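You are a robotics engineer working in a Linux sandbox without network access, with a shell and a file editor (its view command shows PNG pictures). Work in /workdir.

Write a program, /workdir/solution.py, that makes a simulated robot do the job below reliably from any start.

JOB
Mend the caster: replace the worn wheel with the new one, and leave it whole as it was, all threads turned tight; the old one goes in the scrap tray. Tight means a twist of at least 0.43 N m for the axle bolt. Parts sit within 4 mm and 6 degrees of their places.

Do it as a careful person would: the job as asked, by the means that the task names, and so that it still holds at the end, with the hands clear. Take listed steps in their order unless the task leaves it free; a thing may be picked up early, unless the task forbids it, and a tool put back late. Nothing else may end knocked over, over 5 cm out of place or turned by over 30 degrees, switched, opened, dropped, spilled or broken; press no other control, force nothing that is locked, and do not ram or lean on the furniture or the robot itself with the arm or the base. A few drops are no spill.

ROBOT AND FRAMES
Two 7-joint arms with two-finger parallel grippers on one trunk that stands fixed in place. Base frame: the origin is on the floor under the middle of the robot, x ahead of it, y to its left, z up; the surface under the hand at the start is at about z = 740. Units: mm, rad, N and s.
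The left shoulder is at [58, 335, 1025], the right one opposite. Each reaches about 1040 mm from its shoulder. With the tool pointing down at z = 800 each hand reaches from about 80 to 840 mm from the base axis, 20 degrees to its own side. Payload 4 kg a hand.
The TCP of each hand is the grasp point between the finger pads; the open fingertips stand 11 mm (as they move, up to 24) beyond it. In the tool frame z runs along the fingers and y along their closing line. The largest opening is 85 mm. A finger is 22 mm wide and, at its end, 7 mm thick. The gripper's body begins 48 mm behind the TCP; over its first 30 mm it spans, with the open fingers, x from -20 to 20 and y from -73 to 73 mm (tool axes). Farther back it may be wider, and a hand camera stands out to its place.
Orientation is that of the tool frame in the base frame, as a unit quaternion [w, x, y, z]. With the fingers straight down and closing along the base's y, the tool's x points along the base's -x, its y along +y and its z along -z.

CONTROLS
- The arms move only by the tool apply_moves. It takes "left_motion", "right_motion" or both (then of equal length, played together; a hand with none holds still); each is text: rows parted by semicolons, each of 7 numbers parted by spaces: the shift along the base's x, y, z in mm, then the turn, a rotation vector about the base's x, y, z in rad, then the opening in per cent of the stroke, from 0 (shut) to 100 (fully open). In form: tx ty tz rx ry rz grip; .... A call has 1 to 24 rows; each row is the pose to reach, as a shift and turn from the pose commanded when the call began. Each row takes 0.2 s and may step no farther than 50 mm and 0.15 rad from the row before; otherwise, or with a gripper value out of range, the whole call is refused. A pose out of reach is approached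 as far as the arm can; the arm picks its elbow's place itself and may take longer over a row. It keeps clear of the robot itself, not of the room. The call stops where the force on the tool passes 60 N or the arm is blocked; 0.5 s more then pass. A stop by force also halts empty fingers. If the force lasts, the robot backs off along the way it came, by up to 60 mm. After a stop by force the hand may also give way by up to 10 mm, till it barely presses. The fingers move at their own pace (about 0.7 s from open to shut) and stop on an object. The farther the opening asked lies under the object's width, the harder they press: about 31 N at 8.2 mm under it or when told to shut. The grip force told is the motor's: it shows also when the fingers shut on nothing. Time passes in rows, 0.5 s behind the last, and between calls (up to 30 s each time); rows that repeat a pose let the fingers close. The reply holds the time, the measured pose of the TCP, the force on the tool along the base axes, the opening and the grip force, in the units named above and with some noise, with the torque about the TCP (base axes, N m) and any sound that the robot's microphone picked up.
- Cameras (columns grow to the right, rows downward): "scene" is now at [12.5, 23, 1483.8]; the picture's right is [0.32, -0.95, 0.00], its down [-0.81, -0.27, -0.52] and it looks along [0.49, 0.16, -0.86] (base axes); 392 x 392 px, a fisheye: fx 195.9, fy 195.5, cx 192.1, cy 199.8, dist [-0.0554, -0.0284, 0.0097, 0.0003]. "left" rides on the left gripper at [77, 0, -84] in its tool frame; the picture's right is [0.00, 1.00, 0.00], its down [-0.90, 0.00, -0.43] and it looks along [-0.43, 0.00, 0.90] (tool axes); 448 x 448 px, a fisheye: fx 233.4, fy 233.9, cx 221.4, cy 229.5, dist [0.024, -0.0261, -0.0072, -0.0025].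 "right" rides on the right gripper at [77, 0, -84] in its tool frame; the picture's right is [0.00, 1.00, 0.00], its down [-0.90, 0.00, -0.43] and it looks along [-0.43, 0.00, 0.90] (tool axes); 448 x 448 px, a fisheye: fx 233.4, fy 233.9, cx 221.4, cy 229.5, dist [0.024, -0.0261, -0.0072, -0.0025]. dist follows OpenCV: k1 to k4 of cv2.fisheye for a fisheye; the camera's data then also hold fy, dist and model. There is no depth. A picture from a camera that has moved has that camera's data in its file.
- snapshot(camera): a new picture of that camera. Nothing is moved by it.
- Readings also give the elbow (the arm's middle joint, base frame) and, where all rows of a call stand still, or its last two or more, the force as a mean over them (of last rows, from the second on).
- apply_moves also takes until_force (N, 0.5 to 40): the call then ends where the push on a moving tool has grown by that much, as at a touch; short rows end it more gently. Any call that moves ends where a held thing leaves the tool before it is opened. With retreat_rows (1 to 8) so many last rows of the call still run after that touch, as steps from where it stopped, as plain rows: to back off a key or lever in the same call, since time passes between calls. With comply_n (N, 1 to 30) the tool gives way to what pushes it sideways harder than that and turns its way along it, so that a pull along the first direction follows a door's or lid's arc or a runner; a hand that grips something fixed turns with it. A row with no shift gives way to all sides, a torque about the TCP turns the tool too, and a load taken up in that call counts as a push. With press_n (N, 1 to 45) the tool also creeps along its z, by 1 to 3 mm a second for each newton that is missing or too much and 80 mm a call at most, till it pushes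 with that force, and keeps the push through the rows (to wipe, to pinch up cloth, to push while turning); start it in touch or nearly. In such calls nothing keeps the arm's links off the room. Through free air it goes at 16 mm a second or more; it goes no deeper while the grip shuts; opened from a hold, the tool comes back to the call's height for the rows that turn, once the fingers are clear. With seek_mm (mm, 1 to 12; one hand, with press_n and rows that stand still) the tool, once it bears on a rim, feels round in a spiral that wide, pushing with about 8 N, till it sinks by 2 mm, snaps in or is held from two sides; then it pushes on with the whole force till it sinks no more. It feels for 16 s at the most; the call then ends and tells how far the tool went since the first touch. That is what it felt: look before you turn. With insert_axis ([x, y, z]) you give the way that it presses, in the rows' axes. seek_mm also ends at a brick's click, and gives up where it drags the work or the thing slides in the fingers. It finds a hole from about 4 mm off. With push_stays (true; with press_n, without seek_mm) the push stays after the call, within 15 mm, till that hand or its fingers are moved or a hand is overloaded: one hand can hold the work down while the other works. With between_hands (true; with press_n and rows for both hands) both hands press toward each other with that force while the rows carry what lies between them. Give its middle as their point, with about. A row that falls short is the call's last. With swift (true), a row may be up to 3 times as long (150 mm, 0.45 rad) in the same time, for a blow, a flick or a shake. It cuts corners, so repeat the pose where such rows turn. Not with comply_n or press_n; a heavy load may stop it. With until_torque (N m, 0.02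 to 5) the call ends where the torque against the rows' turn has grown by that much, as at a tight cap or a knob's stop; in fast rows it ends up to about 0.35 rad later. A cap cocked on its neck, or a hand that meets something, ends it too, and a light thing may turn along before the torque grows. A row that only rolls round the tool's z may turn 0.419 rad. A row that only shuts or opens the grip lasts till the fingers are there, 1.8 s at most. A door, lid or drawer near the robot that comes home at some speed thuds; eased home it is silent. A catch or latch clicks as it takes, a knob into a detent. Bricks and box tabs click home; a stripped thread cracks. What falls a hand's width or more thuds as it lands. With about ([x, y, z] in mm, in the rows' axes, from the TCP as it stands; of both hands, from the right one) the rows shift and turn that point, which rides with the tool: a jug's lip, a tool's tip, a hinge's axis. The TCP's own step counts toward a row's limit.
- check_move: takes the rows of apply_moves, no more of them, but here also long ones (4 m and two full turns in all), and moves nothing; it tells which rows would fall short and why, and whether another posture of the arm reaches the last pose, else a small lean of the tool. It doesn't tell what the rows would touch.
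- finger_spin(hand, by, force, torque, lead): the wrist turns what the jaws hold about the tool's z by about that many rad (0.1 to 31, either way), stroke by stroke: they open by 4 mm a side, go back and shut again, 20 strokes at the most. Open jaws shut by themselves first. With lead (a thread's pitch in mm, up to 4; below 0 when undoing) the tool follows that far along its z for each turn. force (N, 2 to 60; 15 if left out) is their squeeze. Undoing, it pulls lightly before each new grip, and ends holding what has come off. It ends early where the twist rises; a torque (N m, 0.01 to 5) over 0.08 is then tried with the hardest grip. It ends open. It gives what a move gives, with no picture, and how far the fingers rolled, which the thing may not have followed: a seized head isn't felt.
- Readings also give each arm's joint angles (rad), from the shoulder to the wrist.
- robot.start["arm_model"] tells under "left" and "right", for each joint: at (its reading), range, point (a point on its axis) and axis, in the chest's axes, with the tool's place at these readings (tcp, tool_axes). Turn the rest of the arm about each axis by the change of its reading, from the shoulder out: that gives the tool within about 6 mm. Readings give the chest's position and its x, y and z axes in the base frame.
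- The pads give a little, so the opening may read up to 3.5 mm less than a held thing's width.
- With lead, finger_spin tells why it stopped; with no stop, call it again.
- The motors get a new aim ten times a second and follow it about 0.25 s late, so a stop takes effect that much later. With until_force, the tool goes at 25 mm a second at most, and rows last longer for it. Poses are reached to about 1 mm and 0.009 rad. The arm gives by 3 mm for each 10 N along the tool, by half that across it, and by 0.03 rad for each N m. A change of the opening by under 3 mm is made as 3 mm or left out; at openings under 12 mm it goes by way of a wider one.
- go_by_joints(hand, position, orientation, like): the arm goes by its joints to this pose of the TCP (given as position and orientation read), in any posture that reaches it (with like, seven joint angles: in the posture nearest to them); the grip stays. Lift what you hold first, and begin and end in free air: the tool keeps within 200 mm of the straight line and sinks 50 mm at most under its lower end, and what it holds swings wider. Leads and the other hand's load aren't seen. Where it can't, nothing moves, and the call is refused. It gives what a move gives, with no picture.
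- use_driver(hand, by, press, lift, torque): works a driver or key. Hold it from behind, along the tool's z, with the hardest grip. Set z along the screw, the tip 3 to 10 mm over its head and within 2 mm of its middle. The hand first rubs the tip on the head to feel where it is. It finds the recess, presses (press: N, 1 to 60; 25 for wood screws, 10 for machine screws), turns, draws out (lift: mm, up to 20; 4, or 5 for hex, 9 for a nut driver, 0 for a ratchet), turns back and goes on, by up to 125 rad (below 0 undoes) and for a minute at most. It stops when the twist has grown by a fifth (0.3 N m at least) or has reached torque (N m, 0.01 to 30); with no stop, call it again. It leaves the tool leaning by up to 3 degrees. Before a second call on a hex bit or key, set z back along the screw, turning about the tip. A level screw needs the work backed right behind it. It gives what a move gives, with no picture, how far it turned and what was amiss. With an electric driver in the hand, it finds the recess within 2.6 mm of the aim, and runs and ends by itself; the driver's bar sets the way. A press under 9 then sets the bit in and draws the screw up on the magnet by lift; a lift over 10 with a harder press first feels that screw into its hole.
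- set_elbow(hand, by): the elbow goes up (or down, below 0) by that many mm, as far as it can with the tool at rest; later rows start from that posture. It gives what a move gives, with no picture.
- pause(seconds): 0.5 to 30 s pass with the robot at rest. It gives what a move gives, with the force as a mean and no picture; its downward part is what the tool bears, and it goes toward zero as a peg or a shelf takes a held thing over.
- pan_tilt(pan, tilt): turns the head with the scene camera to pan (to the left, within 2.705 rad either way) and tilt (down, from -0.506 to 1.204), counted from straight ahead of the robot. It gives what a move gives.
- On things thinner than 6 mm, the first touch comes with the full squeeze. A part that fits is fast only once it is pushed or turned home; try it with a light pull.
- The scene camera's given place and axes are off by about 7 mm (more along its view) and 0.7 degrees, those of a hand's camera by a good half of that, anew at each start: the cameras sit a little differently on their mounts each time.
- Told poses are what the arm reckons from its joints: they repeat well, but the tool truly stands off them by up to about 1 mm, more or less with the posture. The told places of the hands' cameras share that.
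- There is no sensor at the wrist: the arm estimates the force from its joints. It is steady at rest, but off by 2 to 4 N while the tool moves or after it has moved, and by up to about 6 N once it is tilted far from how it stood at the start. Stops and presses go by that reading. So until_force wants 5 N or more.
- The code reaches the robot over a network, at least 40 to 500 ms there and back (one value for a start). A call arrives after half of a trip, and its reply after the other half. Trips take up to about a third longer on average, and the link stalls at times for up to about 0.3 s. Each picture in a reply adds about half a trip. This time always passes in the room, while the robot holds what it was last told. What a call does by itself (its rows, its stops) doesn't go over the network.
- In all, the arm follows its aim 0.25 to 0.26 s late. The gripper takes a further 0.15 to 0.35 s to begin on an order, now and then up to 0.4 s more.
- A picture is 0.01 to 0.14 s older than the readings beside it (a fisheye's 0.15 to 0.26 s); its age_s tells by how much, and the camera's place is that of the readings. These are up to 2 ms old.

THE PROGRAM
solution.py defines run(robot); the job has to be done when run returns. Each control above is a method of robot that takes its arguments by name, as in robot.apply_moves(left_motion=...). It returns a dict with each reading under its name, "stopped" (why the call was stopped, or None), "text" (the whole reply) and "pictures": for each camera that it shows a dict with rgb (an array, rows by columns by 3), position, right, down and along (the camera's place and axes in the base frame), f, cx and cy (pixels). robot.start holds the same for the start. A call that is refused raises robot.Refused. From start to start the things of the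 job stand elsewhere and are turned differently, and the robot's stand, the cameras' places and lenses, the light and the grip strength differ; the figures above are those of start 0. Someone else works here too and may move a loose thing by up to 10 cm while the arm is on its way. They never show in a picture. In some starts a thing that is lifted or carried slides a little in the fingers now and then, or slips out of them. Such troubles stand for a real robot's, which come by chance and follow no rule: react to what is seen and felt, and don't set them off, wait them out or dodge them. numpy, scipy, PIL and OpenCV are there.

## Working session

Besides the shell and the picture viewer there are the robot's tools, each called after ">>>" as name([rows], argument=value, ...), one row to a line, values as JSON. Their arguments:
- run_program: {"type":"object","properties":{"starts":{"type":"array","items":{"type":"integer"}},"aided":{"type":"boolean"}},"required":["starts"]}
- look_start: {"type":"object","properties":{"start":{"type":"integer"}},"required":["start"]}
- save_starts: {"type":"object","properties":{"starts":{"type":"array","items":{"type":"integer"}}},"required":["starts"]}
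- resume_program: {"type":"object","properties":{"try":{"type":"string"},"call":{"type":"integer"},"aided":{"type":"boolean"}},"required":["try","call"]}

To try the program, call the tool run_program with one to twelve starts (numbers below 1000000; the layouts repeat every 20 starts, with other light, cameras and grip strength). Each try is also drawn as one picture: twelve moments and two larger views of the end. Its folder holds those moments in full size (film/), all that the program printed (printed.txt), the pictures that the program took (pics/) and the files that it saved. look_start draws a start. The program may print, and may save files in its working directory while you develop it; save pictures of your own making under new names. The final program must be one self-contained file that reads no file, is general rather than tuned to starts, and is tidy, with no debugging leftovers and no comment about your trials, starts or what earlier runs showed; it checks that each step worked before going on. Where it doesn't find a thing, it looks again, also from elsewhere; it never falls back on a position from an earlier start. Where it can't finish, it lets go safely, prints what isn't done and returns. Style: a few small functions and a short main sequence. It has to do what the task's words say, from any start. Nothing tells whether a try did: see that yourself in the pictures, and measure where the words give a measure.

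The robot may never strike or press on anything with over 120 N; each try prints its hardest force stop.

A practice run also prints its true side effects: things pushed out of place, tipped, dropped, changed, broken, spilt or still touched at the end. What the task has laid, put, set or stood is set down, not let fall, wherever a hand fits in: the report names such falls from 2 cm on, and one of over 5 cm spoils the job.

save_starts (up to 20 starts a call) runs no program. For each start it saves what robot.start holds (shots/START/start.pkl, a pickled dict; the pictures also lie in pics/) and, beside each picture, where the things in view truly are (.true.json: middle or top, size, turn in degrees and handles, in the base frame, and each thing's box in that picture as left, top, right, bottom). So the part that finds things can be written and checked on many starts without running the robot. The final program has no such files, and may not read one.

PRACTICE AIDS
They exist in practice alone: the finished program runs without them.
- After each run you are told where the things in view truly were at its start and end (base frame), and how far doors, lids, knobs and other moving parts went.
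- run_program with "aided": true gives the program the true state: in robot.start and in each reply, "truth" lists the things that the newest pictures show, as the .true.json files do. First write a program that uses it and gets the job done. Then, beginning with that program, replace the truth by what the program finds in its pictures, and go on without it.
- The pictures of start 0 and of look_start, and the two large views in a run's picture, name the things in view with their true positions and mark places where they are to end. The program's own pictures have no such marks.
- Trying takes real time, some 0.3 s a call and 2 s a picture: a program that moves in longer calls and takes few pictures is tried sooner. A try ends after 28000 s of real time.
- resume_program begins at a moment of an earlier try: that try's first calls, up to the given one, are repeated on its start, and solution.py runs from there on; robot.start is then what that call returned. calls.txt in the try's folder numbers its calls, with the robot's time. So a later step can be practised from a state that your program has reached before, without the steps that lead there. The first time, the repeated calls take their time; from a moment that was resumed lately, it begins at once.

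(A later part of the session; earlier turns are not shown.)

```bash
cd /workdir && cat src/e_job.py
```

```text
# ---------------------------------------------------------------- the job

VANTAGES = [(480, -120, 0.0), (600, -380, 0.0), (560, 130, 0.6), (420, -330, -1.2), (420, 60, 1.6)]
HEIGHTS = {LEG.name: FORK_TOP, NEW_WHEEL.name: STAND_WHEEL + HALF_WHEEL, KEY.name: KEY_TOP, TRAY.name: TRAY_RIM}
PITCH, STROKE, BACKLASH, KEY_GRIP = 1.25, TURN * 5 / 6, 0.07, 17


def lean(top, hole):
    """The direction of a shaft that stands in a hole of the block, unless that has been moved."""
    return unit(at(hole, BLOCK_TOP - 21) - top) if apart(top, hole) < 8 else -UP


class Job:
    """The steps of the repair. Each of them may be begun again after a miss."""

    def __init__(self, robot):
        self.left, self.hand = Arm(robot, 'left'), Arm(robot, 'right')
        self.places = {}
        self.bolt_rise, self.turns, self.tight = 0.0, 0.0, False

    # ------------------------------------------------------------ finding things

    def guesses(self, shape, height):
        """Where the thing was last seen, then where it shows from other sides."""
        if shape.name in self.places:
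            yield at(self.places[shape.name], height)
        for x, y, azimuth in VANTAGES:
            seen = self.hand.look(np.array([x, y, TABLE]), 490, azimuth).find(shape, at(BENCH, height), 480)
            if seen.match > 0.5:
                yield seen.centre

    def locate(self, shape, height=None, distance=170, reach=110):
        """Measures a thing from straight above."""
        for guess in self.guesses(shape, height or HEIGHTS[shape.name]):
            for _ in range(3):
                seen = self.hand.look(guess, distance).find(shape, guess, reach)
                if seen.match < 0.45:
                    break
                if apart(seen.centre, guess) < 12 and seen.share > 0.55:
                    self.places[shape.name] = seen.centre
                    return seen
                guess = seen.centre
        raise Miss(f'the {shape.name} is not to be seen')

    def survey(self):
        self.left.park()
        x, y, azimuth = VANTAGES[0]
        view = self.hand.look(np.array([x, y, TABLE]), 490, azimuth)
        self.hand.camera_gain = colour_gain(view)
        self.overview = View(view.picture, self.hand.camera_error, self.hand.camera_gain)
        for shape in (LEG, NEW_WHEEL, KEY, TRAY):
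            seen = self.overview.find(shape, at(BENCH, HEIGHTS[shape.name]), 480)
            if seen.match > 0.5:
                self.places[shape.name] = seen.centre

    def calibrate(self):
        centre = self.locate(NEW_WHEEL).centre
        views = [self.hand.look(centre, distance, self.hand.outward(centre) + turn)
                 for distance, turn in ((170, -1.5), (260, -1.5), (260, 1.5), (170, 1.5))]
        self.hand.camera_error = mounting_error([(view, view.find(NEW_WHEEL, centre, 30)) for view in views])

    def free_spot(self):
        """A bare place on the bench, well away from everything, for the cover to wait."""
        if KEY.name not in self.places:
            self.locate(KEY)
        points, hsv = self.overview.plan(BENCH, 120, 4)
        room = 4 * cv2.distanceTransform(np.uint8(cv2.blur(wood(hsv), (3, 3)) > 0.3), cv2.DIST_L2, 5)
        room = np.minimum(room, np.linalg.norm(points - at(self.places[KEY.name], TABLE), axis=2) - 70)
        wish = at((self.places[LEG.name] + self.places[KEY.name]) / 2, TABLE)
        worth = np.minimum(room, 100) - 0.15 * np.linalg.norm(points - wish, axis=2)
        return points.reshape(-1, 3)[worth.argmax()]

    def obstacles(self, caster):
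        """What a level hand has to keep clear of, as upright cylinders."""
        def beside(x, y, radius, top):
            return (*(caster.centre + turned(UP * caster.yaw) @ (x, y, 0))[:2], radius, top)

        x, y, _ = caster.centre
        room = [(0, 0, 3000, TABLE - 5), (0, 0, 60, 2000), (60, 330, 60, 1000), (60, -330, 60, 1000),
                (x, y + 1750, 1000, 2000), (x, y - 1750, 1000, 2000), (x + 700, y, 450, 1010)]
        return room + [beside(-110, 0, 55, FORK_TOP + 6), beside(-30, 45, 5, FORK_TOP), beside(-30, -45, 5, FORK_TOP),
                       (*self.places[KEY.name][:2], 60, KEY_TOP), (*self.places[TRAY.name][:2], 100, TRAY_RIM),
                       (*self.places[COVER.name][:2], 15, TABLE + 18)]

    # ------------------------------------------------------------ the cover

    def take_cover_off(self):
        hand = self.hand
        if not hand.holding:
            self.places[COVER.name] = self.locate(LEG).centre
            self.spot = self.free_spot()
            cover = self.locate(COVER, COVER_TOP, reach=20).centre
            if not hand.pick(cover + UP * 8, down(hand.outward(cover)), 25, 'cover', 15):
                hand.shift(UP * 15, step=3)
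        axes = down(hand.outward(self.spot))
        hand.travel(at(self.spot, TABLE + 50), axes)
        expect(hand.touch(at(self.spot, TABLE + 20), axes), 'the cover did not meet the bench')
        hand.release()
        self.places[COVER.name] = self.spot

    def put_cover_on(self):
        hand = self.hand
        if not hand.holding:
            cover = self.locate(COVER, TABLE + 18, 220).centre
            hand.pick(cover + UP * 8, down(hand.outward(cover)), 25, 'cover', 5)
        axle = self.locate(LEG).centre
        axes = down(hand.outward(axle))
        hand.travel(at(axle, COVER_TOP + 32), axes)
        hand.settle(at(axle, COVER_TOP + 32), axes)
        hand.touch(at(axle, COVER_TOP + 6), axes)
        hand.rows([np.zeros(6)] * 3, press_n=8, seek_mm=2)
        hand.release()
        self.places[COVER.name] = axle

    def press_cover(self):
        hand = self.hand
        cover = self.locate(COVER, COVER_TOP, reach=110).centre
        axes = down(hand.outward(cover))
        hand.open(0)
        hand.travel(cover + UP * (FINGERTIP + 12), axes)
        hand.touch(cover + UP * (FINGERTIP - 5), axes)
        hand.rows([np.zeros(6)] * 6, press_n=42)
        hand.rows([(0, 0, 30, 0, 0, 0)])
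        hand.touch(cover + UP * (FINGERTIP - 5), axes)
        height = hand.position[2] - FINGERTIP - COVER_TOP
        hand.shift(UP * 40)
        expect(height < 0.6, 'the cover does not sit down on the fork')

    # ------------------------------------------------------------ the key

    def take_key(self):
        """Grips the handle by its sides, in line with the shaft however that leans in its hole."""
        key = self.locate(KEY)
        shaft = lean(key.centre, self.places.get(EMPTY_BLOCK.name, key.centre))
        outward = self.hand.outward(key.centre)
        self.key_azimuth = outward + wrap(2 * (key.yaw - outward)) / 2
        self.places[EMPTY_BLOCK.name] = key.centre
        self.key_tip = KEY_LENGTH - KEY_GRIP
        self.hand.pick(key.centre + KEY_GRIP * shaft, frame(shaft, heading(self.key_azimuth)), 18, 'key', 45)
        self.hand.shift(UP * (KEY_TOP + 145 - self.hand.position[2]))

    def return_key(self):
        hole = self.locate(EMPTY_BLOCK, BLOCK_TOP, 300).centre
        self.hand.insert(hole, down(self.key_azimuth), BLOCK_TOP + self.key_tip, KEY_TOP - KEY_GRIP)
        self.hand.release()
        self.places[KEY.name] = hole

    def aim_key(self):
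        """Brings the key over the bolt; gives the tool's place when the key's tip rests on the bolt's head."""
        hand = self.hand
        if not hand.holding:
            self.take_key()
        caster = self.locate(LEG, distance=240)
        beside = at(caster.centre - 18 * heading(caster.yaw), FORK_TOP)
        hand.travel(beside + UP * (self.key_tip + 22), hand.axes)
        expect(hand.touch(beside + UP * (self.key_tip - 6), hand.axes), 'the key did not meet the fork')
        self.key_tip = hand.position[2] - FORK_TOP
        if self.key_tip > KEY_LENGTH - KEY_GRIP + 15:
            hand.shift(UP * 35)
            self.return_key()
            return self.aim_key()
        head = at(caster.centre, hand.position[2] + 8 + self.bolt_rise)
        hand.move((at(hand.position, head[2] + 8), hand.axes), (head + UP * 8, hand.axes))
        return head

    def stroke(self, head, way, radius):
        """Sets the key in the socket and turns as far as the wrist goes; tells whether it found the socket."""
        hand, guard = self.hand, {'until_torque': 0.3} if way < 0 else {}
        hand.roll(wrap(hand.outward(head) - azimuth_of(hand.axes[:, 0])) - way * STROKE / 2)
        hand.settle(head + UP * 6, hand.axes)
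        hand.touch(head - UP * 7, hand.axes)
        idle, angle, stopped = hand.read('ft_torque')[2], STROKE + BACKLASH, False
        if hand.position[2] > head[2] - 3:
            radii = radius * np.minimum(np.arange(1, 25) / 19, np.arange(23, -1, -1) / 5)
            stopped = hand.rows([(*r * heading(i * TURN / 7), 0, 0, way * 0.12 * (i + 1)) for i, r in enumerate(radii)],
                                press_n=4, **guard)
            angle -= 24 * 0.12
        seated = hand.position[2] < head[2] - 3
        if seated:
            if stopped or hand.roll(way * angle, 0.225 if guard else 0.38, **guard):
                self.tight = self.twist_home(idle)
            rise = np.clip(self.bolt_rise + way * angle / TURN * PITCH, 0, 4 * PITCH)
            head[2] = hand.position[2] + 5 + rise - self.bolt_rise
            self.bolt_rise, self.turns = rise, self.turns + angle / TURN
        self.draw_key(way)
        return seated

    def twist_home(self, idle):
        """Turns on in small steps, reading the twist at rest; tells whether it has stayed high."""
        twists = [0.0]
        while len(twists) < 20 and np.mean(twists[-2:]) < 0.78:
            self.hand.roll(-0.04)
            twists.append(self.hand.read('ft_torque')[2] - idle)
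        self.hand.roll(0.1)
        return np.mean(twists[-2:]) >= 0.78

    def draw_key(self, way):
        """Takes the twist off the key, which would hold it in the socket, and lifts it out."""
        clear = self.hand.position + UP * 12
        for _ in range(4):
            self.hand.roll(-way * 0.05)
            if not self.hand.touch(clear, self.hand.axes, 7):
                return
        raise Miss('the key sticks in the socket')

    def turn_bolt(self, way, done):
        """Strokes till done; after a miss of the socket it looks and feels anew, and searches wider."""
        radius = 2.0
        for _ in range(12):
            head, before = self.aim_key(), self.turns
            while not done() and self.stroke(head, way, radius):
                expect(self.turns < 10, 'the bolt does not get tight')
            self.hand.shift(UP * 30)
            if done():
                return
            radius = 2.0 if self.turns > before else min(radius + 1.25, 4.5)
        raise Miss('the key does not find the socket')

    def undo_bolt(self):
        self.turn_bolt(1, lambda: self.turns > 4.1)

    def tighten_bolt(self):
        self.turn_bolt(-1, lambda: self.tight)

    # ------------------------------------------------------------ the bolt

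    def find_bolt_hole(self):
        self.places[BOLT_HOLE.name] = self.locate(KEY).centre
        self.locate(BOLT_HOLE, BLOCK_TOP, 220, 80)

    def park_bolt(self):
        hand = self.hand
        if not hand.holding:
            axle = self.locate(LEG).centre
            free = hand.pick(axle + UP * 25.5, down(hand.outward(axle)), 13, 'bolt', 20)
            expect(free, 'the bolt does not come out')
            hand.shift(UP * 65, step=20)
        hole = self.locate(BOLT_HOLE, BLOCK_TOP, 260).centre
        hand.insert(hole, down(hand.outward(hole)), BLOCK_TOP + 82, BLOCK_TOP + 40)
        hand.release()
        self.places[BOLT.name] = hole

    def put_bolt_in(self):
        hand = self.hand
        if not hand.holding:
            head = self.locate(BOLT, BLOCK_TOP + 28, 200).centre
            shaft = lean(head, self.places[BOLT_HOLE.name])
            hand.pick(head - 7 * shaft, frame(shaft, heading(hand.outward(head))), 13, 'bolt', 45)
            hand.shift(UP * (FORK_TOP + 110 - hand.position[2]))
        axle = self.locate(LEG, distance=200).centre
        hand.insert(axle, down(hand.outward(axle)), FORK_TOP + 77, FORK_TOP + 27)
        hand.release()
        self.turns = 0.0

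    # ------------------------------------------------------------ the wheels

    def best_carry(self, first, last, obstacles, crowding):
        """Plans for both arms; the left one leaves the right free to look, but must not be in its way."""
        plans = [Carry(self.left, first, last, np.array(obstacles + crowding)),
                 Carry(self.hand, first, last, np.array(obstacles))]
        plans[1].cost += 1
        return min(plans, key=lambda plan: plan.cost)

    def pull_worn_wheel(self):
        tray = at(self.locate(TRAY, distance=280).centre, TRAY_FLOOR + 43)
        wheel = self.locate(NEW_WHEEL).centre
        caster = self.locate(LEG)
        axle = at(caster.centre, FORK_WHEEL)
        pulled = axle + 85 * heading(caster.yaw)
        first = [(axle + UP * 150, 0, 40), (axle, 0, 40), (axle, 0, 0), (pulled, 0, 0), (pulled + UP * 110, 0.1, 0)]
        last = [(tray + UP * 130, 0.7, 0), (tray, 0.7, 8), (tray + UP * 60, 0.7, 70)]
        self.carry = self.best_carry(first, last, self.obstacles(caster) + [(*wheel[:2], 50, wheel[2])],
                                     [(*wheel[:2], 70, 2000)])
        self.hand.park()
        self.carry.take('worn wheel')
        expect(not self.carry.arm.touch(*self.carry.first[3], 10), 'the worn wheel sticks in the fork')
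        self.places[GUARD.name] = at(pulled, FORK_WHEEL + HALF_WHEEL + 8)

    def scrap_worn_wheel(self):
        carry, arm = self.carry, self.carry.arm
        above, (position, axes), away = carry.last
        if arm is self.left:
            self.hand.park()
        arm.move(carry.first[-1], *carry.middle, above, (position + UP * 30, axes), step=35)
        expect(arm.touch(position - UP * 20, axes), 'the worn wheel did not meet the tray')
        arm.open(85)
        arm.move((arm.position - 60 * axes[:, 2], axes), away, step=20)
        arm.shift(UP * 70)
        arm.park()
        if arm is self.hand:
            self.places[GUARD.name] = at(self.places[TRAY.name], TRAY_FLOOR + 2 * HALF_WHEEL + 8)

    def move_guard(self):
        hand = self.hand
        if not hand.holding:
            guard = self.locate(GUARD, self.places[GUARD.name][2], 210, 60).centre
            azimuth = self.carry.start + np.pi if self.left.holding else hand.outward(guard)
            hand.pick(guard + UP * 13, down(azimuth), 56, 'guard', 24)
            hand.shift(UP * (FORK_TOP + 100 - hand.position[2]))
        hub = self.locate(NEW_WHEEL, distance=215).centre
        hand.insert(hub, down(hand.outward(hub)), hub[2] + 41, hub[2] + 21)
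        hand.release()

    def change_over(self):
        """The left hand holds the worn wheel while its guard is taken; the right one first has to lay it down."""
        steps = [self.move_guard, self.scrap_worn_wheel]
        for step in steps if self.carry.arm is self.left else steps[::-1]:
            self.attempt(step)

    def fit_new_wheel(self):
        if not self.carry.arm.holding:
            caster = self.locate(LEG)
            self.places[GUARD.name] = self.places[NEW_WHEEL.name]
            wheel = at(self.locate(GUARD, STAND_WHEEL + HALF_WHEEL + 8).centre, STAND_WHEEL)
            self.front, axle = heading(caster.yaw), at(caster.centre, FORK_WHEEL - 0.4)
            before = axle + 100 * self.front
            first = [(wheel + UP * 160, 0.1, 40), (wheel, 0.1, 40), (wheel, 0.1, 0), (wheel + UP * 110, 0.1, 0)]
            last = [(before + UP * 95, 0.04, 0), (before, 0.04, 0), (axle, 0.04, 0), (axle, 0.04, 40), (axle + UP * 150, 0.04, 40)]
            self.carry = self.best_carry(first, last, self.obstacles(caster) + [(*wheel[:2], 12, wheel[2] - 8)], [])
            self.hand.park()
            self.carry.take('new wheel')
            self.carry.arm.shift(UP * 20, step=6)
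            self.carry.arm.move(self.carry.first[-1], *self.carry.middle, self.carry.last[0], step=35)
        arm, (home, axes) = self.carry.arm, self.carry.last[2]
        arm.move((home + 100 * self.front + UP * 4, axes), step=30)
        arm.touch(home + 68 * self.front + UP * 4, axes, 8)
        for rise in (0, -1.3, 1.3, -2.6, 2.6):
            arm.settle(home + 66 * self.front + UP * rise, axes)
            arm.touch(home - 4 * self.front + UP * rise, axes, 6)
            if apart(arm.position, home) < 22:
                break
        expect(apart(arm.position, home) < 22, 'the new wheel does not go into the fork')
        arm.shift(self.front)
        arm.open(46)
        arm.move(self.carry.last[3], step=12)
        arm.move(self.carry.last[4], step=30)
        arm.park()

    def centre_new_wheel(self):
        """Nudges the wheel, by its guard, till its bore lies under the hole in the fork."""
        hand = self.hand
        for _ in range(4):
            caster = self.locate(LEG)
            wheel = hand.look(caster.centre, 170).find(NEW_WHEEL, at(caster.centre, FORK_WHEEL + HALF_WHEEL), 25)
            expect(wheel.match > 0.4, 'the new wheel is not in the fork')
            offset = at(wheel.centre - caster.centre, 0)
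            if np.linalg.norm(offset) < 1.0:
                return
            outward, front = hand.outward(caster.centre), heading(caster.yaw)
            grip = caster.centre + front * (offset @ front) + UP * 7.5
            axes = down(outward + wrap(2 * (caster.yaw - outward)) / 2)
            hand.pick(grip, axes, 56, 'guard', 0)
            hand.touch(at(caster.centre, grip[2]), axes, 8)
            hand.release()
        raise Miss('the new wheel is not centred in the fork')

    # ------------------------------------------------------------ trying again

    def attempt(self, step):
        for tries_left in reversed(range(4)):
            try:
                return step()
            except Miss as miss:
                print(f'{step.__name__}: {miss}')
                if not tries_left:
                    raise
                self.hand.back_off()
                self.left.back_off()

    def clear_away(self):
        self.hand.park()


def run(robot):
    job = Job(robot)
    for step in (job.survey, job.calibrate, job.take_cover_off, job.undo_bolt, job.return_key,
                 job.find_bolt_hole, job.park_bolt, job.pull_worn_wheel, job.change_over, job.fit_new_wheel,
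                 job.centre_new_wheel, job.put_bolt_in, job.tighten_bolt, job.return_key,
                 job.put_cover_on, job.press_cover, job.clear_away):
        job.attempt(step)
```

```bash
cd /workdir && cat src/c_see.py src/d_rim.py; cat dev/wrap.py; cat dev/lg.py
```

```text
# ---------------------------------------------------------------- seeing

Shape = namedtuple('Shape', 'name colour outline period')
Sighting = namedtuple('Sighting', 'centre yaw growth match share')


def circle(radius, spread=np.pi, count=72):
    """Points and normals of a circle, or of its part within the spread about the x axis."""
    return np.array([(radius * heading(a), heading(a)) for a in np.linspace(-spread, spread, count)])


def edge(start, end, count=20):
    """Points and normals of a straight edge with the inside on its left."""
    start, end = at(start, 0), at(end, 0)
    return np.array([(point, cross(unit(end - start), UP)) for point in np.linspace(start, end, count)])


def rectangle(length, width, x=0, y=0):
    corners = np.array([(1, -1), (1, 1), (-1, 1), (-1, -1), (1, -1)]) * (length / 2, width / 2) + (x, y)
    return np.concatenate([edge(a + (b - a) * 0.12, b + (a - b) * 0.12) for a, b in zip(corners, corners[1:])])


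def tint(low, high, saturation):
    """A shade that passes one half where a hue between low and high (degrees) is that saturated."""
    def shade(hsv):
        off = abs((hsv[..., 0] - (low + high) / 2 + 180) % 360 - 180) - (high - low) / 2
        return np.clip(0.5 + np.minimum(-off / 8, (hsv[..., 1] - saturation) * 4), 0, 1) * (hsv[..., 2] > 25)
    return shade


def steel(hsv):
    return np.clip(np.minimum(1.3 - hsv[..., 1] / 0.3, hsv[..., 2] / 100 - 0.6), 0, 1)


def dark(hsv):
    return np.clip(1.5 - hsv[..., 2] / 85, 0, 1)


red, orange, yellow, wood = tint(-25, 12, 0.25), tint(8, 28, 0.48), tint(41, 75, 0.3), tint(18, 50, 0.15)
TURN = 2 * np.pi
LEG = Shape('caster', steel, np.r_[circle(22.3, 1.45, 40), edge((0, 22.4), (-56, 28.8)), edge((-56, -28.8), (0, -22.4))], TURN)
COVER = Shape('bolt cover', red, circle(12.3), 0)
GUARD = Shape('thread guard', yellow, circle(28), 0)
NEW_WHEEL = Shape('new wheel', red, circle(DISC_RADIUS), 0)
KEY = Shape('hex key', orange, rectangle(80, 18), TURN / 2)
BOLT = Shape('axle bolt', steel, circle(6.5), 0)
BOLT_HOLE = Shape('hole for the bolt', dark, rectangle(9.5, 9.5), TURN / 4)
EMPTY_BLOCK = Shape('tool block', dark, np.r_[rectangle(8.3, 8.3), rectangle(9.5, 9.5, -35, 50)], TURN)
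TRAY = Shape('scrap tray', tint(90, 170, 0.2), rectangle(170, 150), TURN / 2)


class View:
    """A picture and its camera, whose mounting error (shift, turn) and colour cast are taken out."""

    def __init__(self, picture, error, gain=1.0):
        told = np.array([picture['right'], picture['down'], picture['along']]).T
        self.position = picture['position'] + told @ error[:3]
        self.axes = told @ turned(error[3:])
        self.picture, self.rgb = picture, np.float32(picture['rgb'] * gain)

    def colours(self, points):
        """Hue, saturation and value at a two-dimensional array of points."""
        local = (points - self.position) @ self.axes
        radius = np.hypot(local[..., 0], local[..., 1]) + 1e-9
        angle = np.arctan2(radius, local[..., 2])
        scale = np.where(angle < 1.3, angle * np.polyval([*self.picture['dist'][::-1], 1], angle ** 2), 9) / radius
        u = self.picture['cx'] + self.picture['f'] * scale * local[..., 0]
        v = self.picture['cy'] + self.picture['fy'] * scale * local[..., 1]
        rgb = cv2.remap(self.rgb, np.float32(u), np.float32(v), cv2.INTER_LINEAR)
        return cv2.cvtColor(rgb, cv2.COLOR_RGB2HSV)

    def plan(self, centre, cells, step):
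        """The points of a level grid around the centre, and their colours."""
        x, y = np.mgrid[-cells:cells + 1, -cells:cells + 1] * step
        points = centre + np.dstack([x, y, 0 * x])
        return points, self.colours(points)

    def find(self, shape, near, half):
        """The best match for the shape in a level square around the point."""
        size = np.linalg.norm(shape.outline[:, 0], axis=1).max() + 4
        step = 1 if half < 150 else 2
        rim = int(size / step)
        points, hsv = self.plan(near, int(half / step) + rim, step)
        shade, best = np.float32(shape.colour(hsv)), (-1, near, 0)
        for yaw in np.arange(0, shape.period + 0.01, 3 / size):
            template = np.zeros((2 * rim + 1, 2 * rim + 1), np.float32)
            for side in (-1, 1):
                spots = (shape.outline[:, 0] + 2.5 * side * shape.outline[:, 1]) @ turned(UP * yaw).T
                np.add.at(template, tuple(np.int32(np.round(spots.T[:2] / step)) + rim), -side / len(spots))
            _, match, _, (j, i) = cv2.minMaxLoc(cv2.matchTemplate(shade, template, cv2.TM_CCORR))
            if match > best[0]:
                best = match, points[i + rim, j + rim], yaw
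        return self.fit(shape, *best)

    def fit(self, shape, match, centre, yaw):
        """Lays the outline onto the edges of its colour, and tells the share of it that fits."""
        growth = 0.0
        for width in (3.5, 2.0, 2.0):
            spokes, normals = (shape.outline[:, i] @ turned(UP * yaw).T for i in range(2))
            offsets = growth + np.arange(-width - 1, width + 1, 0.1)
            shade = shape.colour(self.colours((centre + spokes)[:, None] + offsets[:, None] * normals[:, None]))
            fall = -gaussian_filter1d(shade, 6, axis=1, order=1)[:, 10:-10]
            found, clear = offsets[10 + fall.argmax(1)], fall.max(1) > 0.012
            model = np.c_[normals[:, :2], np.cross(spokes, normals)[:, 2] / 30, np.ones(len(found))]
            change = least_squares(lambda x: np.r_[(model @ x - found)[clear], 0.1 * x], np.zeros(4),
                                   loss='soft_l1', f_scale=0.2).x
            centre, yaw, growth = centre + at(change, 0), yaw + change[2] / 30, change[3]
        return Sighting(centre, yaw, growth, match, np.mean(clear & (abs(model @ change - found) < 1)))


def colour_gain(view):
    """Factors for red, green and blue that give the bench its usual colour."""
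    hsv = view.plan(BENCH, 60, 4)[1]
    usual = np.median(hsv[wood(hsv) > 0.5], axis=0).reshape(1, 1, 3)
    return np.array([185, 158, 117]) / cv2.cvtColor(usual, cv2.COLOR_HSV2RGB).ravel()


def mounting_error(sightings):
    """The camera's error that makes views of the new wheel from several sides agree."""
    def misfit(x):
        radii = []
        for view, seen in sightings:
            true = View(view.picture, x[:6])
            rim = seen.centre + circle(DISC_RADIUS + seen.growth)[::9, 0]
            rays = (rim - view.position) @ view.axes @ true.axes.T
            points = true.position + rays * (seen.centre[2] - true.position[2]) / rays[:, 2:]
            radii += [apart(point, x[6:]) - DISC_RADIUS for point in points]
        return np.r_[radii, x[:3] / 15, x[3:6] * 40]

    result = least_squares(misfit, np.r_[np.zeros(6), sightings[0][1].centre[:2]], x_scale='jac')
    expect(abs(result.fun[:-6]).max() < 1.5, 'the views of the new wheel do not agree')
    return result.x[:6]


# ---------------------------------------------------------------- carrying a wheel by its rim

# The hand as balls (x, y, z, radius in the tool frame), and how far the joints turn.
HAND = np.array([(x, sign * y, z, r) for sign in (-1, 1)
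                 for x, y, z, r in [(0, 22, -5, 11), (0, 34, -35, 14), (0, 50, -60, 18), (0, 50, -85, 18), (60, 27, -168, 22)]]
                + [(0, 0, -z, 46) for z in range(110, 290, 35)] + [(0, 0, -310, 55), (80, 0, -88, 24), (62, 0, -120, 18)])
JOINT_RANGE = np.array([9, 2.2, 9, 2.53, 3.05, 2.04, 3.05])


def rim_pose(station, azimuth, flip):
    """The tool's pose for a wheel's centre, the hand's pitch and its distance from the grip."""
    centre, pitch, back = station
    axes = frame(-heading(azimuth) * np.cos(pitch) - UP * np.sin(pitch), flip * cross(UP, heading(azimuth)))
    return centre - (56 + back) * axes[:, 2], axes


def strain(side, pose, obstacles):
    """Grows steeply as the arm nears its limits or the hand an upright cylinder (x, y, radius, top)."""
    joints, _, wrist = posture(side, *pose)
    span = np.linalg.norm(wrist - shoulder(side))
    balls = (pose[0] + HAND[:, :3] @ pose[1].T)[:, None]
    beside = np.linalg.norm(balls[..., :2] - obstacles[:, :2], axis=2) - obstacles[:, 2]
    above = balls[..., 2] - obstacles[:, 3]
    gaps = (np.hypot(beside.clip(0), above.clip(0)) - HAND[:, 3:]).min(0)
    margins = np.r_[gaps, 100 * (JOINT_RANGE - abs(joints)), 725 - span]
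    return np.exp(-margins.clip(-200) / 12).sum()


class Carry:
    """The easiest way for an arm to take a wheel through some stations, over a middle one, and on through others."""

    def __init__(self, arm, first, last, obstacles):
        middle = [tuple(a + (b - a) * t for a, b in zip(first[-1], last[0])) for t in (1 / 3, 2 / 3)]
        azimuths = np.radians(np.arange(70, 311, 5))
        i, j = np.indices((len(azimuths), len(azimuths)))
        self.arm, self.cost = arm, np.inf
        for flip in (-1, 1):
            start, one, two, end = (
                np.array([sum(strain(arm.side, rim_pose(s, a, flip), obstacles) for s in group) for a in azimuths])
                for group in (first, middle[:1], middle[1:], last))
            costs = start[i] + one[(2 * i + j + 1) // 3] + two[(i + 2 * j + 1) // 3] + end[j] + 0.002 * abs(i - j)
            if costs.min() < self.cost:
                self.cost, self.flip = costs.min(), flip
                self.start, self.end = azimuths[i.flat[costs.argmin()]], azimuths[j.flat[costs.argmin()]]
        self.first = [rim_pose(s, self.start, self.flip) for s in first]
        self.middle = [rim_pose(s, a, self.flip) for s, a in zip(middle, np.linspace(self.start, self.end, 4)[1:])]
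        self.last = [rim_pose(s, self.end, self.flip) for s in last]

    def take(self, name):
        """Comes down in front of the wheel and grips its rim."""
        above, before, grip = self.first[:3]
        self.arm.open(46)
        self.arm.swing(*above)
        self.arm.move(before, step=30)
        self.arm.settle(*before)
        expect(not self.arm.touch(*grip, 8), f'the fingers met something before the {name}')
        self.arm.grasp(2 * HALF_WHEEL - 1, name)




# ---- development log
import traceback as _tb
_LOG=open('log.txt','w'); _T={}; _ST={'clock':0,'n':0}
def _l(*a): print(*a,file=_LOG,flush=True)
def _f(v,n=1): return '['+' '.join('%.*f'%(n,x) for x in v)+']'
class _Robot:
    def __init__(s,r): s.r=r; s.start=r.start; s.Refused=r.Refused
    def __getattr__(s,name):
        def call(**k):
            x=getattr(s.r,name)(**k); _ST['clock']=x.get('clock',_ST['clock']); _ST['n']+=1
            if name=='snapshot':
                for t in x.get('truth',[]):
                    if 'centre' in t: _T[t['name']]=t
                _l('  #%d snap'%_ST['n'],'; '.join('%s %s y%.0f t%.0f'%(t['name'][-9:],_f(t['centre'],0),t['yaw'],t['tilt']) for t in x.get('truth',[]) if 'centre' in t and t['name'] not in('leaflet','wheel stand','scrap tray')))
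            elif name!='pause':
                h=k.get('hand') or ('left' if 'left_motion' in k else 'right')
                o={a:b for a,b in k.items() if a not in('left_motion','right_motion','hand','position','orientation','like')}
                _l('  #%d %.0f %s %s %s F%s tz%.2f gap%.1f q7 %.2f %s %s'%(_ST['n'],x['clock'],h[0],name if name!='apply_moves' else '',_f(x[h+'_position']),_f(x[h+'_contact_force'],0),x[h+'_ft_torque'][2],x[h+'_finger_gap'],x[h+'_joint angles'][6],o or '',(x['stopped'] or '')[:90]),
                   ' '.join('%s=%s'%(a,b) for a,b in x.items() if 'sound' in a or 'heard' in a))
            return x
        return call
_attempt=Job.attempt
def _att(self,step,*a):
    _l('== %s %.0f'%(step.__name__,_ST['clock'])); return _attempt(self,step,*a)
Job.attempt=_att
_find=View.find
def _fi(self,shape,*a,**k):
    s=_find(self,shape,*a,**k); _l('    see %s %s y%.0f g%.1f m%.2f s%.2f'%(shape.name,_f(s.centre),np.degrees(s.yaw),s.growth,s.match,s.share)); return s
View.find=_fi
_print=print
def print(*a,**k):
    if 'file' not in k: _print('!!',*a,file=_LOG,flush=True); a=('t%.0f'%_ST['clock'],*a)
    _print(*a,**k)
_run=run
def run(robot):
    try: _run(_Robot(robot))
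    except Exception: print(_tb.format_exc()[-500:])
    print('end')
import sys,re
# lg.py run from_step [to_step] [-a]: compact log
a=[x for x in sys.argv[1:] if x[0]!='-']; every='-a' in sys.argv; truth='-t' in sys.argv
L=open(f'/workdir/runs/{a[0]}/log.txt').read().split('\n'); on=False
for l in L:
    if a[1].isdigit():
        m=re.match(r'  #(\d+)',l)
        if m: on=int(a[1])<=int(m.group(1))<=int(a[2])
    elif l.startswith('=='):
        if len(a)>2: on=(on or l.startswith('== '+a[1])) and not l.startswith('== '+a[2])
        else: on=l.startswith('== '+a[1])
    if not on: continue
    if ' snap ' in l and not truth: continue
    if re.match(r'  #\d+ \d+ [rl]  .*q7 \S+\s*$',l) and not every: continue
    l=l.replace("'",'').replace('stopped in row','row').replace('until_force','uf').replace('until_torque','ut')
    l=re.sub(r' \((right|left) hand\)','',l); l=re.sub(r': the force on the tool changed.*',' F',l); l=re.sub(r': the torque grew.*',' T',l)
    print(re.sub(' +',' ',l).strip()[:230])
```

```bash
cd /workdir && python dev/lg.py 035_start5 fit_new_wheel -a -t | head -60; echo; python dev/lg.py 035_start4 fit_new_wheel -a | head -50
```

```text
== fit_new_wheel 569
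#267 573 r [441.6 -161.4 940.0] F[0 1 -1] tz0.27 gap71.8 q7 -0.16
#269 snap er holder [506 -186 799] y174 t0; new wheel [581 -335 809] y-131 t0; ead guard [582 -335 817] y167 t0; axle bolt [689 -420 783] y-161 t0; olt cover [655 -278 749] y-113 t0; orn wheel [549 162 758] y-133 t0; hex key [638 
see caster [511.1 -128.6 854.0] y84 g0.3 m0.80 s1.00
#270 577 r [503.3 -332.9 917.4] F[-0 2 -2] tz0.10 gap71.8 q7 -0.12
#272 snap er holder [506 -186 799] y174 t0; new wheel [581 -335 809] y-131 t0; ead guard [582 -335 817] y167 t0; axle bolt [689 -420 783] y-161 t0; olt cover [655 -278 749] y-113 t0; orn wheel [549 162 758] y-133 t0; hex key [638 
see thread guard [581.1 -333.4 831.0] y0 g-0.7 m1.00 s1.00
#273 582 r go_by_joints [380.0 -469.1 1175.4] F[-0 1 -2] tz0.14 gap71.8 q7 0.00
#274 584 l [380.0 468.7 1175.3] F[-1 -0 1] tz0.02 gap45.9 q7 0.02
#275 590 l go_by_joints [598.0 -239.6 978.3] F[1 0 1] tz0.25 gap45.9 q7 0.59
#276 592 l [597.8 -239.6 819.7] F[2 0 1] tz0.15 gap45.9 q7 0.75
#277 593 l [598.0 -239.5 817.9] F[1 1 1] tz0.25 gap45.9 q7 0.76
#278 595 l [595.0 -252.5 816.1] F[2 0 2] tz0.26 gap45.9 q7 0.74 {uf: 8} row 6 F
!! fit_new_wheel: the fingers met something before the new wheel
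#279 596 r [380.0 -469.2 1175.4] F[-1 1 -0] tz0.30 gap71.8 q7 0.00
#280 597 l [594.6 -252.0 816.4] F[2 1 1] tz0.23 gap45.9 q7 0.74
#281 599 l [601.3 -213.1 820.2] F[2 1 2] tz0.13 gap45.9 q7 0.78
#282 601 l [601.1 -212.6 980.7] F[1 1 -0] tz0.30 gap45.9 q7 0.61
#283 606 l go_by_joints [379.8 468.5 1174.8] F[0 -0 1] tz0.11 gap45.9 q7 0.01
#284 609 r [440.9 -158.9 939.5] F[-2 1 -1] tz0.08 gap71.8 q7 -0.17
#286 snap er holder [507 -186 799] y174 t0; new wheel [582 -335 809] y-131 t0; ead guard [582 -335 817] y166 t0; axle bolt [689 -420 783] y-161 t0; olt cover [655 -278 749] y-113 t0; orn wheel [549 162 758] y-133 t0; hex key [638 
see caster [511.8 -128.7 854.0] y83 g0.3 m0.82 s1.00
#287 614 r [503.6 -333.1 916.8] F[-2 2 -0] tz0.36 gap71.8 q7 -0.10
#289 snap er holder [507 -186 799] y174 t0; new wheel [582 -335 809] y-131 t0; ead guard [582 -335 817] y166 t0; axle bolt [689 -420 783] y-161 t0; olt cover [655 -278 749] y-113 t0; orn wheel [549 162 758] y-133 t0; hex key [638 
see thread guard [581.5 -333.8 831.0] y0 g-0.7 m1.00 s1.00
#290 620 r go_by_joints [380.0 -468.3 1175.5] F[-0 0 -2] tz-0.05 gap71.8 q7 0.00
#291 621 l [379.8 468.6 1174.8] F[-1 -1 1] tz0.11 gap45.9 q7 0.02
#292 627 l go_by_joints [598.0 -239.8 978.6] F[1 0 0] tz0.19 gap45.9 q7 0.59
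#293 629 l [598.2 -239.7 819.2] F[1 -1 1] tz0.30 gap45.9 q7 0.75
#294 631 l [596.1 -253.2 817.4] F[0 0 1] tz0.44 gap45.9 q7 0.73 {uf: 8} row 7 F
!! fit_new_wheel: the fingers met something before the new wheel
#295 632 r [380.0 -468.3 1175.5] F[-0 2 -1] tz0.02 gap71.8 q7 0.00
#296 633 l [595.9 -253.0 817.1] F[0 1 1] tz0.42 gap45.9 q7 0.74
#297 635 l [602.6 -213.6 820.7] F[2 -0 2] tz0.21 gap45.9 q7 0.78
#298 636 l [602.6 -213.4 979.1] F[1 0 0] tz0.20 gap45.9 q7 0.61
#299 642 l go_by_joints [379.6 469.5 1175.0] F[-0 -0 0] tz0.07 gap45.9 q7 0.02
#300 645 r [441.3 -160.0 939.9] F[1 0 -0] tz0.46 gap71.8 q7 -0.17
#302 snap er holder [507 -187 799] y173 t0; new wheel [582 -335 809] y-132 t0; ead guard [582 -335 817] y166 t0; axle bolt [689 -420 783] y-161 t0; olt cover [655 -278 749] y-113 t0; orn wheel [549 162 758] y-133 t0; hex key [638 
see caster [512.2 -129.0 854.0] y83 g0.2 m0.80 s1.00
#303 650 r [504.4 -333.6 917.0] F[-0 1 -0] tz0.17 gap71.8 q7 -0.09
#305 snap er holder [507 -187 799] y173 t0; new wheel [582 -335 809] y-132 t0; ead guard [582 -335 817] y166 t0; axle bolt [689 -420 783] y-161 t0; olt cover [655 -278 749] y-113 t0; orn wheel [549 162 758] y-133 t0; hex key [638 
see thread guard [581.6 -333.8 831.0] y0 g-0.7 m1.00 s1.00
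#306 655 r go_by_joints [380.1 -469.0 1175.6] F[-0 1 -1] tz-0.06 gap71.8 q7 0.01
#307 656 l [379.9 468.6 1175.1] F[-1 -1 1] tz0.04 gap45.9 q7 0.02
#308 662 l go_by_joints [597.8 -239.8 978.4] F[1 1 1] tz0.52 gap45.9 q7 0.59
#309 664 l [598.8 -240.4 819.0] F[2 1 2] tz0.14 gap45.9 q7 0.74
#310 665 l [597.7 -238.9 819.1] F[1 0 3] tz0.27 gap45.9 q7 0.75
#311 666 l [598.5 -240.1 817.6] F[2 0 1] tz0.11 gap45.9 q7 0.74
#312 668 l [595.9 -253.8 816.7] F[1 1 2] tz0.27 gap45.9 q7 0.73 {uf: 8} row 6 F
!! fit_new_wheel: the fingers met something before the new wheel
#313 670 r [380.2 -468.5 1175.4] F[-1 2 -2] tz0.11 gap71.8 q7 0.00
#314 671 l [596.4 -253.8 816.7] F[1 0 2] tz0.32 gap45.9 q7 0.73
#315 672 l [602.7 -214.9 821.4] F[0 0 1] tz0.28 gap45.9 q7 0.78
#316 674 l [602.4 -214.5 978.9] F[1 1 0] tz0.33 gap45.9 q7 0.61
#317 679 l go_by_joints [379.4 468.4 1175.0] F[-0 -0 0] tz-0.05 gap45.9 q7 0.01
#318 683 r [441.1 -161.2 939.9] F[0 0 -1] tz0.25 gap71.8 q7 -0.17
#320 snap er holder [507 -187 799] y173 t0; new wheel [582 -335 809] y-132 t0; ead guard [582 -336 817] y166 t0; axle bolt [689 -420 783] y-161 t0; olt cover [655 -278 749] y-113 t0; orn wheel [549 162 758] y-133 t0; hex key [638 
see caster [512.8 -129.6 854.0] y83 g0.3 m0.79 s1.00
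#321 688 r [504.1 -332.4 916.7] F[0 -0 -1] tz0.27 gap71.8 q7 -0.09
#323 snap er holder [507 -187 799] y173 t0; new wheel [582 -335 809] y-132 t0; ead guard [582 -336 817] y166 t0; axle bolt [689 -420 783] y-161 t0; olt cover [655 -278 749] y-113 t0; orn wheel [549 162 758] y-133 t0; hex key [638 

== fit_new_wheel 349
#175 351 r [368.7 -10.6 939.8] F[-1 0 0] tz0.01 gap71.6 q7 -0.27
see caster [420.7 44.5 854.0] y206 g0.5 m0.92 s1.00
#178 355 r [241.7 -171.6 917.0] F[-1 0 1] tz-0.09 gap71.6 q7 -0.04
see thread guard [298.7 -120.8 831.0] y0 g-0.4 m0.99 s1.00
#181 360 r go_by_joints [380.5 -469.2 1175.7] F[-1 0 1] tz-0.01 gap71.6 q7 0.01
#182 362 l [380.0 468.6 1175.0] F[-0 2 -1] tz0.00 gap46.4 q7 0.01
#183 366 l [245.1 3.4 1023.9] F[-2 2 -3] tz-0.52 gap46.4 q7 -2.29
!! fit_new_wheel: a pose is out of reach
#184 367 r [380.2 -468.7 1175.2] F[-1 0 0] tz-0.07 gap71.6 q7 0.01
#185 368 l [244.9 3.7 1024.7] F[-3 2 -3] tz-0.41 gap46.4 q7 -2.29
#186 369 l [245.3 4.2 990.6] F[-2 2 -2] tz-0.49 gap46.4 q7 -2.38
#187 377 l go_by_joints [380.2 468.7 1175.2] F[-1 1 -2] tz0.24 gap46.4 q7 0.00
#188 380 r [366.9 -10.4 939.3] F[-2 1 0] tz-0.09 gap71.6 q7 -0.27
see caster [420.7 44.3 854.0] y206 g0.5 m0.92 s1.00
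#191 384 r [242.5 -172.0 917.4] F[-0 -0 0] tz-0.07 gap71.6 q7 -0.05
see thread guard [298.6 -120.6 831.0] y0 g-0.5 m1.00 s1.00
#194 390 r go_by_joints [380.1 -468.5 1175.2] F[-1 0 -1] tz-0.03 gap71.6 q7 0.00
#195 391 l [380.3 468.5 1175.2] F[-2 1 -1] tz0.14 gap46.4 q7 0.00
#196 395 l [244.9 4.0 1023.4] F[-3 3 -2] tz-0.77 gap46.4 q7 -2.30
!! fit_new_wheel: a pose is out of reach
#197 396 r [380.0 -468.3 1175.2] F[-0 -0 -1] tz0.00 gap71.6 q7 0.00
#198 397 l [245.2 4.2 1023.8] F[-3 3 -2] tz-0.77 gap46.4 q7 -2.30
#199 398 l [245.2 3.7 999.4] F[-3 2 -2] tz-0.48 gap46.4 q7 -2.35
#200 405 l go_by_joints [380.0 468.5 1174.8] F[-0 1 -0] tz0.11 gap46.4 q7 -0.00
#201 409 r [366.8 -11.1 939.4] F[-1 -1 -0] tz-0.07 gap71.6 q7 -0.24
see caster [420.7 44.4 854.0] y206 g0.5 m0.92 s1.00
#204 413 r [242.8 -171.7 917.4] F[-1 0 -0] tz0.00 gap71.6 q7 -0.04
see thread guard [298.5 -120.8 831.0] y0 g-0.4 m0.99 s1.00
#207 418 r go_by_joints [380.1 -468.9 1174.7] F[-0 1 0] tz-0.05 gap71.6 q7 0.01
#208 419 l [380.0 468.4 1174.9] F[-1 2 -1] tz-0.09 gap46.4 q7 -0.00
#209 423 l [244.7 5.0 1024.7] F[-2 2 -2] tz-0.44 gap46.4 q7 -2.37
!! fit_new_wheel: a pose is out of reach
#210 424 r [380.2 -468.6 1174.8] F[-0 0 0] tz-0.05 gap71.6 q7 0.01
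#211 425 l [245.8 4.9 1024.6] F[-1 3 -3] tz-0.62 gap46.4 q7 -2.37
#212 426 l [245.9 4.7 980.4] F[0 3 -2] tz-0.58 gap46.4 q7 -2.38
#213 434 l go_by_joints [380.2 468.9 1175.0] F[0 2 -1] tz-0.11 gap46.4 q7 0.00
#214 437 r [366.9 -11.0 940.1] F[0 -1 -1] tz-0.09 gap71.6 q7 -0.26
see caster [420.9 44.5 854.0] y206 g0.4 m0.90 s1.00
#217 441 r [242.5 -172.4 917.5] F[-1 0 1] tz0.07 gap71.6 q7 -0.04
see thread guard [298.6 -120.7 831.0] y-0 g-0.5 m1.00 s1.00
#220 446 r go_by_joints [379.8 -468.5 1175.4] F[-1 1 1] tz0.02 gap71.6 q7 0.00
#221 447 l [380.1 468.6 1174.9] F[-1 1 -1] tz-0.22 gap46.4 q7 0.00
#222 452 l [244.8 4.2 1024.1] F[-2 3 -2] tz-0.74 gap46.4 q7 -2.36
!! fit_new_wheel: a pose is out of reach
!! ion.py", line 204, in travel
self.move((start, self.axes), *halfway, (end, axes), (position, axes))
~~~~~~~~~^^^^^^^^^^^^^^^^^^^^^^^^^^^^^^^^^^^^^^^^^^^^^^^^^^^^^^^^^^^^^
File "solution.py", line 161, in move
expect(np.linalg.norm(self.position - poses[-1][0]) < 12, a pose is out of reach)
```

```bash
cd /workdir && cat /tmp/p.py; cat dev/env.py; sed -n 1,30p dev/kin.py; grep -m3 ' snap ' runs/035_start5/log.txt | cut -c1-400; grep -n 'see caster' runs/035_start5/log.txt | head -30; ls runs/035_start5 runs/035_start5/film
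```

```text
exec(open('dev/env.py').read())
from kin import load
import time
class A_: 
    def __init__(s,side): s.side=side
for s in range(20):
    d,th=load(s); j=Job.__new__(Job); j.left,j.hand=A_('left'),A_('right')
    if 'hex key' not in th: th['hex key']={'centre':[700,-400,804]}
    P=lambda n,z:at(th[n]['centre'],z)
    caster=Sighting(P('worn wheel',854),np.radians(th['caster holder']['yaw']+270),0,0,0)
    j.places={LEG.name:caster.centre,KEY.name:P('hex key',860),TRAY.name:P('scrap tray',780)}
    j.overview=View(loadpic(f'shots/{s}/pics/000_right.png'),np.zeros(6)); j.places[COVER.name]=j.free_spot()
    wheel=P('new wheel',823); tray=P('scrap tray',787); axle=at(caster.centre,826); pulled=axle+85*heading(caster.yaw)
    first = [(axle + UP * 150, 0, 40), (axle, 0, 40), (axle, 0, 0), (pulled, 0, 0), (pulled + UP * 110, 0.1, 0)]
    last = [(tray + UP * 130, 0.7, 0), (tray, 0.7, 8), (tray + UP * 60, 0.7, 70)]
    o=j.obstacles(caster)+[(*wheel[:2],50,823)]; t=time.time()
    out='%2d spot %s tray %d|'%(s,j.places[COVER.name][:2],apart(tray,shoulder('right')))
    f=lambda c:' %s %6.1f %3d>%3d %+d'%(c.arm.side[0],c.cost,np.degrees(c.start),np.degrees(c.end),c.flip)
    out+=f(Carry(j.left,first,last,np.array(o+[(*wheel[:2],70,2000)])))+f(Carry(j.hand,first,last,np.array(o)))
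    wheel=at(wheel,809); before=axle+100*heading(caster.yaw)
    first = [(wheel + UP * 160, 0.1, 40), (wheel, 0.1, 40), (wheel, 0.1, 0), (wheel + UP * 110, 0.1, 0)]
    last = [(before + UP * 95, 0.04, 0), (before, 0.04, 0), (axle, 0.04, 0), (axle, 0.04, 40), (axle + UP * 150, 0.04, 40)]
    o=np.array(j.obstacles(caster)+[(*wheel[:2],12,801)])
    print(out,'|',f(Carry(j.left,first,last,o)),f(Carry(j.hand,first,last,o)),'%.1fs'%(time.time()-t))
import sys,glob,json,os
sys.path.insert(0,'/workdir/dev')
from cam import loadpic
from PIL import Image
exec(''.join(open(f).read() for f in sorted(glob.glob('/workdir/src/*.py'))))
np.set_printoptions(precision=2,suppress=True,linewidth=170)
import numpy as np, pickle, json
from scipy.spatial.transform import Rotation as Rot
A=np.array
def rotm(a,t):
    K=A([[0,-a[2],a[1]],[a[2],0,-a[0]],[-a[1],a[0],0]]); return np.eye(3)+np.sin(t)*K+(1-np.cos(t))*K@K
class Arm:
    def __init__(s,start,h):
        m=start['arm_model'][h]; c=A(start['chest position'])
        s.at=A(m['at']); s.rng=A(m['range']); s.pt=A(m['point'])+c; s.ax=A(m['axis']); s.ax/=np.linalg.norm(s.ax,axis=1)[:,None]
        s.tcp=A(m['tcp'])+c; s.R=Rot.from_matrix(A(m['tool_axes']).T).as_matrix()
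    def fk(s,q):
        R=np.eye(3); t=np.zeros(3); P=[];X=[]
        for i in range(7):
            P.append(R@s.pt[i]+t); X.append(R@s.ax[i])
            r=rotm(s.ax[i],q[i]-s.at[i]); t=t+R@(s.pt[i]-r@s.pt[i]); R=R@r
        return R@s.tcp+t,R@s.R,A(P),A(X)
    def ik(s,p,R,q,it=60):
        q=A(q,float)
        for _ in range(it):
            p0,R0,P,X=s.fk(q)
            e=np.r_[(p-p0)/300,Rot.from_matrix(R@R0.T).as_rotvec()]
            if np.abs(e).max()<1e-3: return q
            J=np.r_[np.cross(X,p0-P).T/300,X.T]
            d=J.T@np.linalg.solve(J@J.T+1e-3*np.eye(6),e)
            q=np.clip(q+d*min(1,0.5/np.abs(d).max()),s.rng[:,0],s.rng[:,1])
        return None
def load(s):
    d=pickle.load(open(f'/workdir/shots/{s}/start.pkl','rb')); th={}
    for c in ['scene','right','left']:
        for t in json.load(open(f'/workdir/shots/{s}/pics/000_{c}.true.json'))['things']:
  #5 snap er holder [615 -107 799] y-89 t0; new wheel [512 -294 809] y-99 t0; ead guard [560 -108 834] y-89 t0; olt cover [560 -108 863] y-89 t0; orn wheel [560 -108 826] y-89 t0
  #8 snap er holder [615 -107 799] y-89 t0; new wheel [512 -294 809] y-99 t0; ead guard [560 -108 834] y-89 t0; olt cover [560 -108 863] y-89 t0; orn wheel [560 -108 826] y-89 t0; hex key [637 -452 804] y-93 t0; ool block [658 -443 765] y-93 t0
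  #11 snap er holder [615 -107 799] y-89 t0; new wheel [512 -294 809] y-99 t0; ead guard [560 -108 834] y-89 t0; olt cover [560 -108 863] y-89 t0; orn wheel [560 -108 826] y-89 t0; hex key [637 -452 804] y-93 t0; ool block [658 -443 765] y-93 t0
6:    see caster [554.9 -110.3 854.0] y181 g0.7 m0.79 s0.97
29:    see caster [559.6 -106.5 854.0] y181 g0.4 m0.90 s1.00
64:    see caster [514.7 -128.9 854.0] y188 g0.3 m0.73 s0.96
67:    see caster [514.5 -129.2 854.0] y187 g0.8 m0.85 s0.99
94:    see caster [514.0 -129.5 854.0] y187 g0.6 m0.90 s1.00
115:    see caster [514.1 -129.4 854.0] y187 g0.7 m0.88 s0.97
156:    see caster [514.1 -129.3 854.0] y187 g0.6 m0.89 s0.99
178:    see caster [511.0 -129.7 854.0] y84 g0.3 m0.97 s0.99
213:    see caster [510.9 -129.6 854.0] y84 g0.1 m0.92 s1.00
244:    see caster [510.9 -129.4 854.0] y84 g0.2 m0.88 s1.00
284:    see caster [511.1 -128.6 854.0] y84 g0.3 m0.80 s1.00
302:    see caster [511.8 -128.7 854.0] y83 g0.3 m0.82 s1.00
319:    see caster [512.2 -129.0 854.0] y83 g0.2 m0.80 s1.00
338:    see caster [512.8 -129.6 854.0] y83 g0.3 m0.79 s1.00
runs/035_start5:
calls.txt
film
film.png
log.txt
pics
printed.txt
solution.py

runs/035_start5/film:
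00_0s.png
01_26s.png
02_59s.png
03_81s.png
04_122s.png
05_156s.png
06_225s.png
07_284s.png
08_402s.png
09_502s.png
10_662s.png
11_705s.png
```

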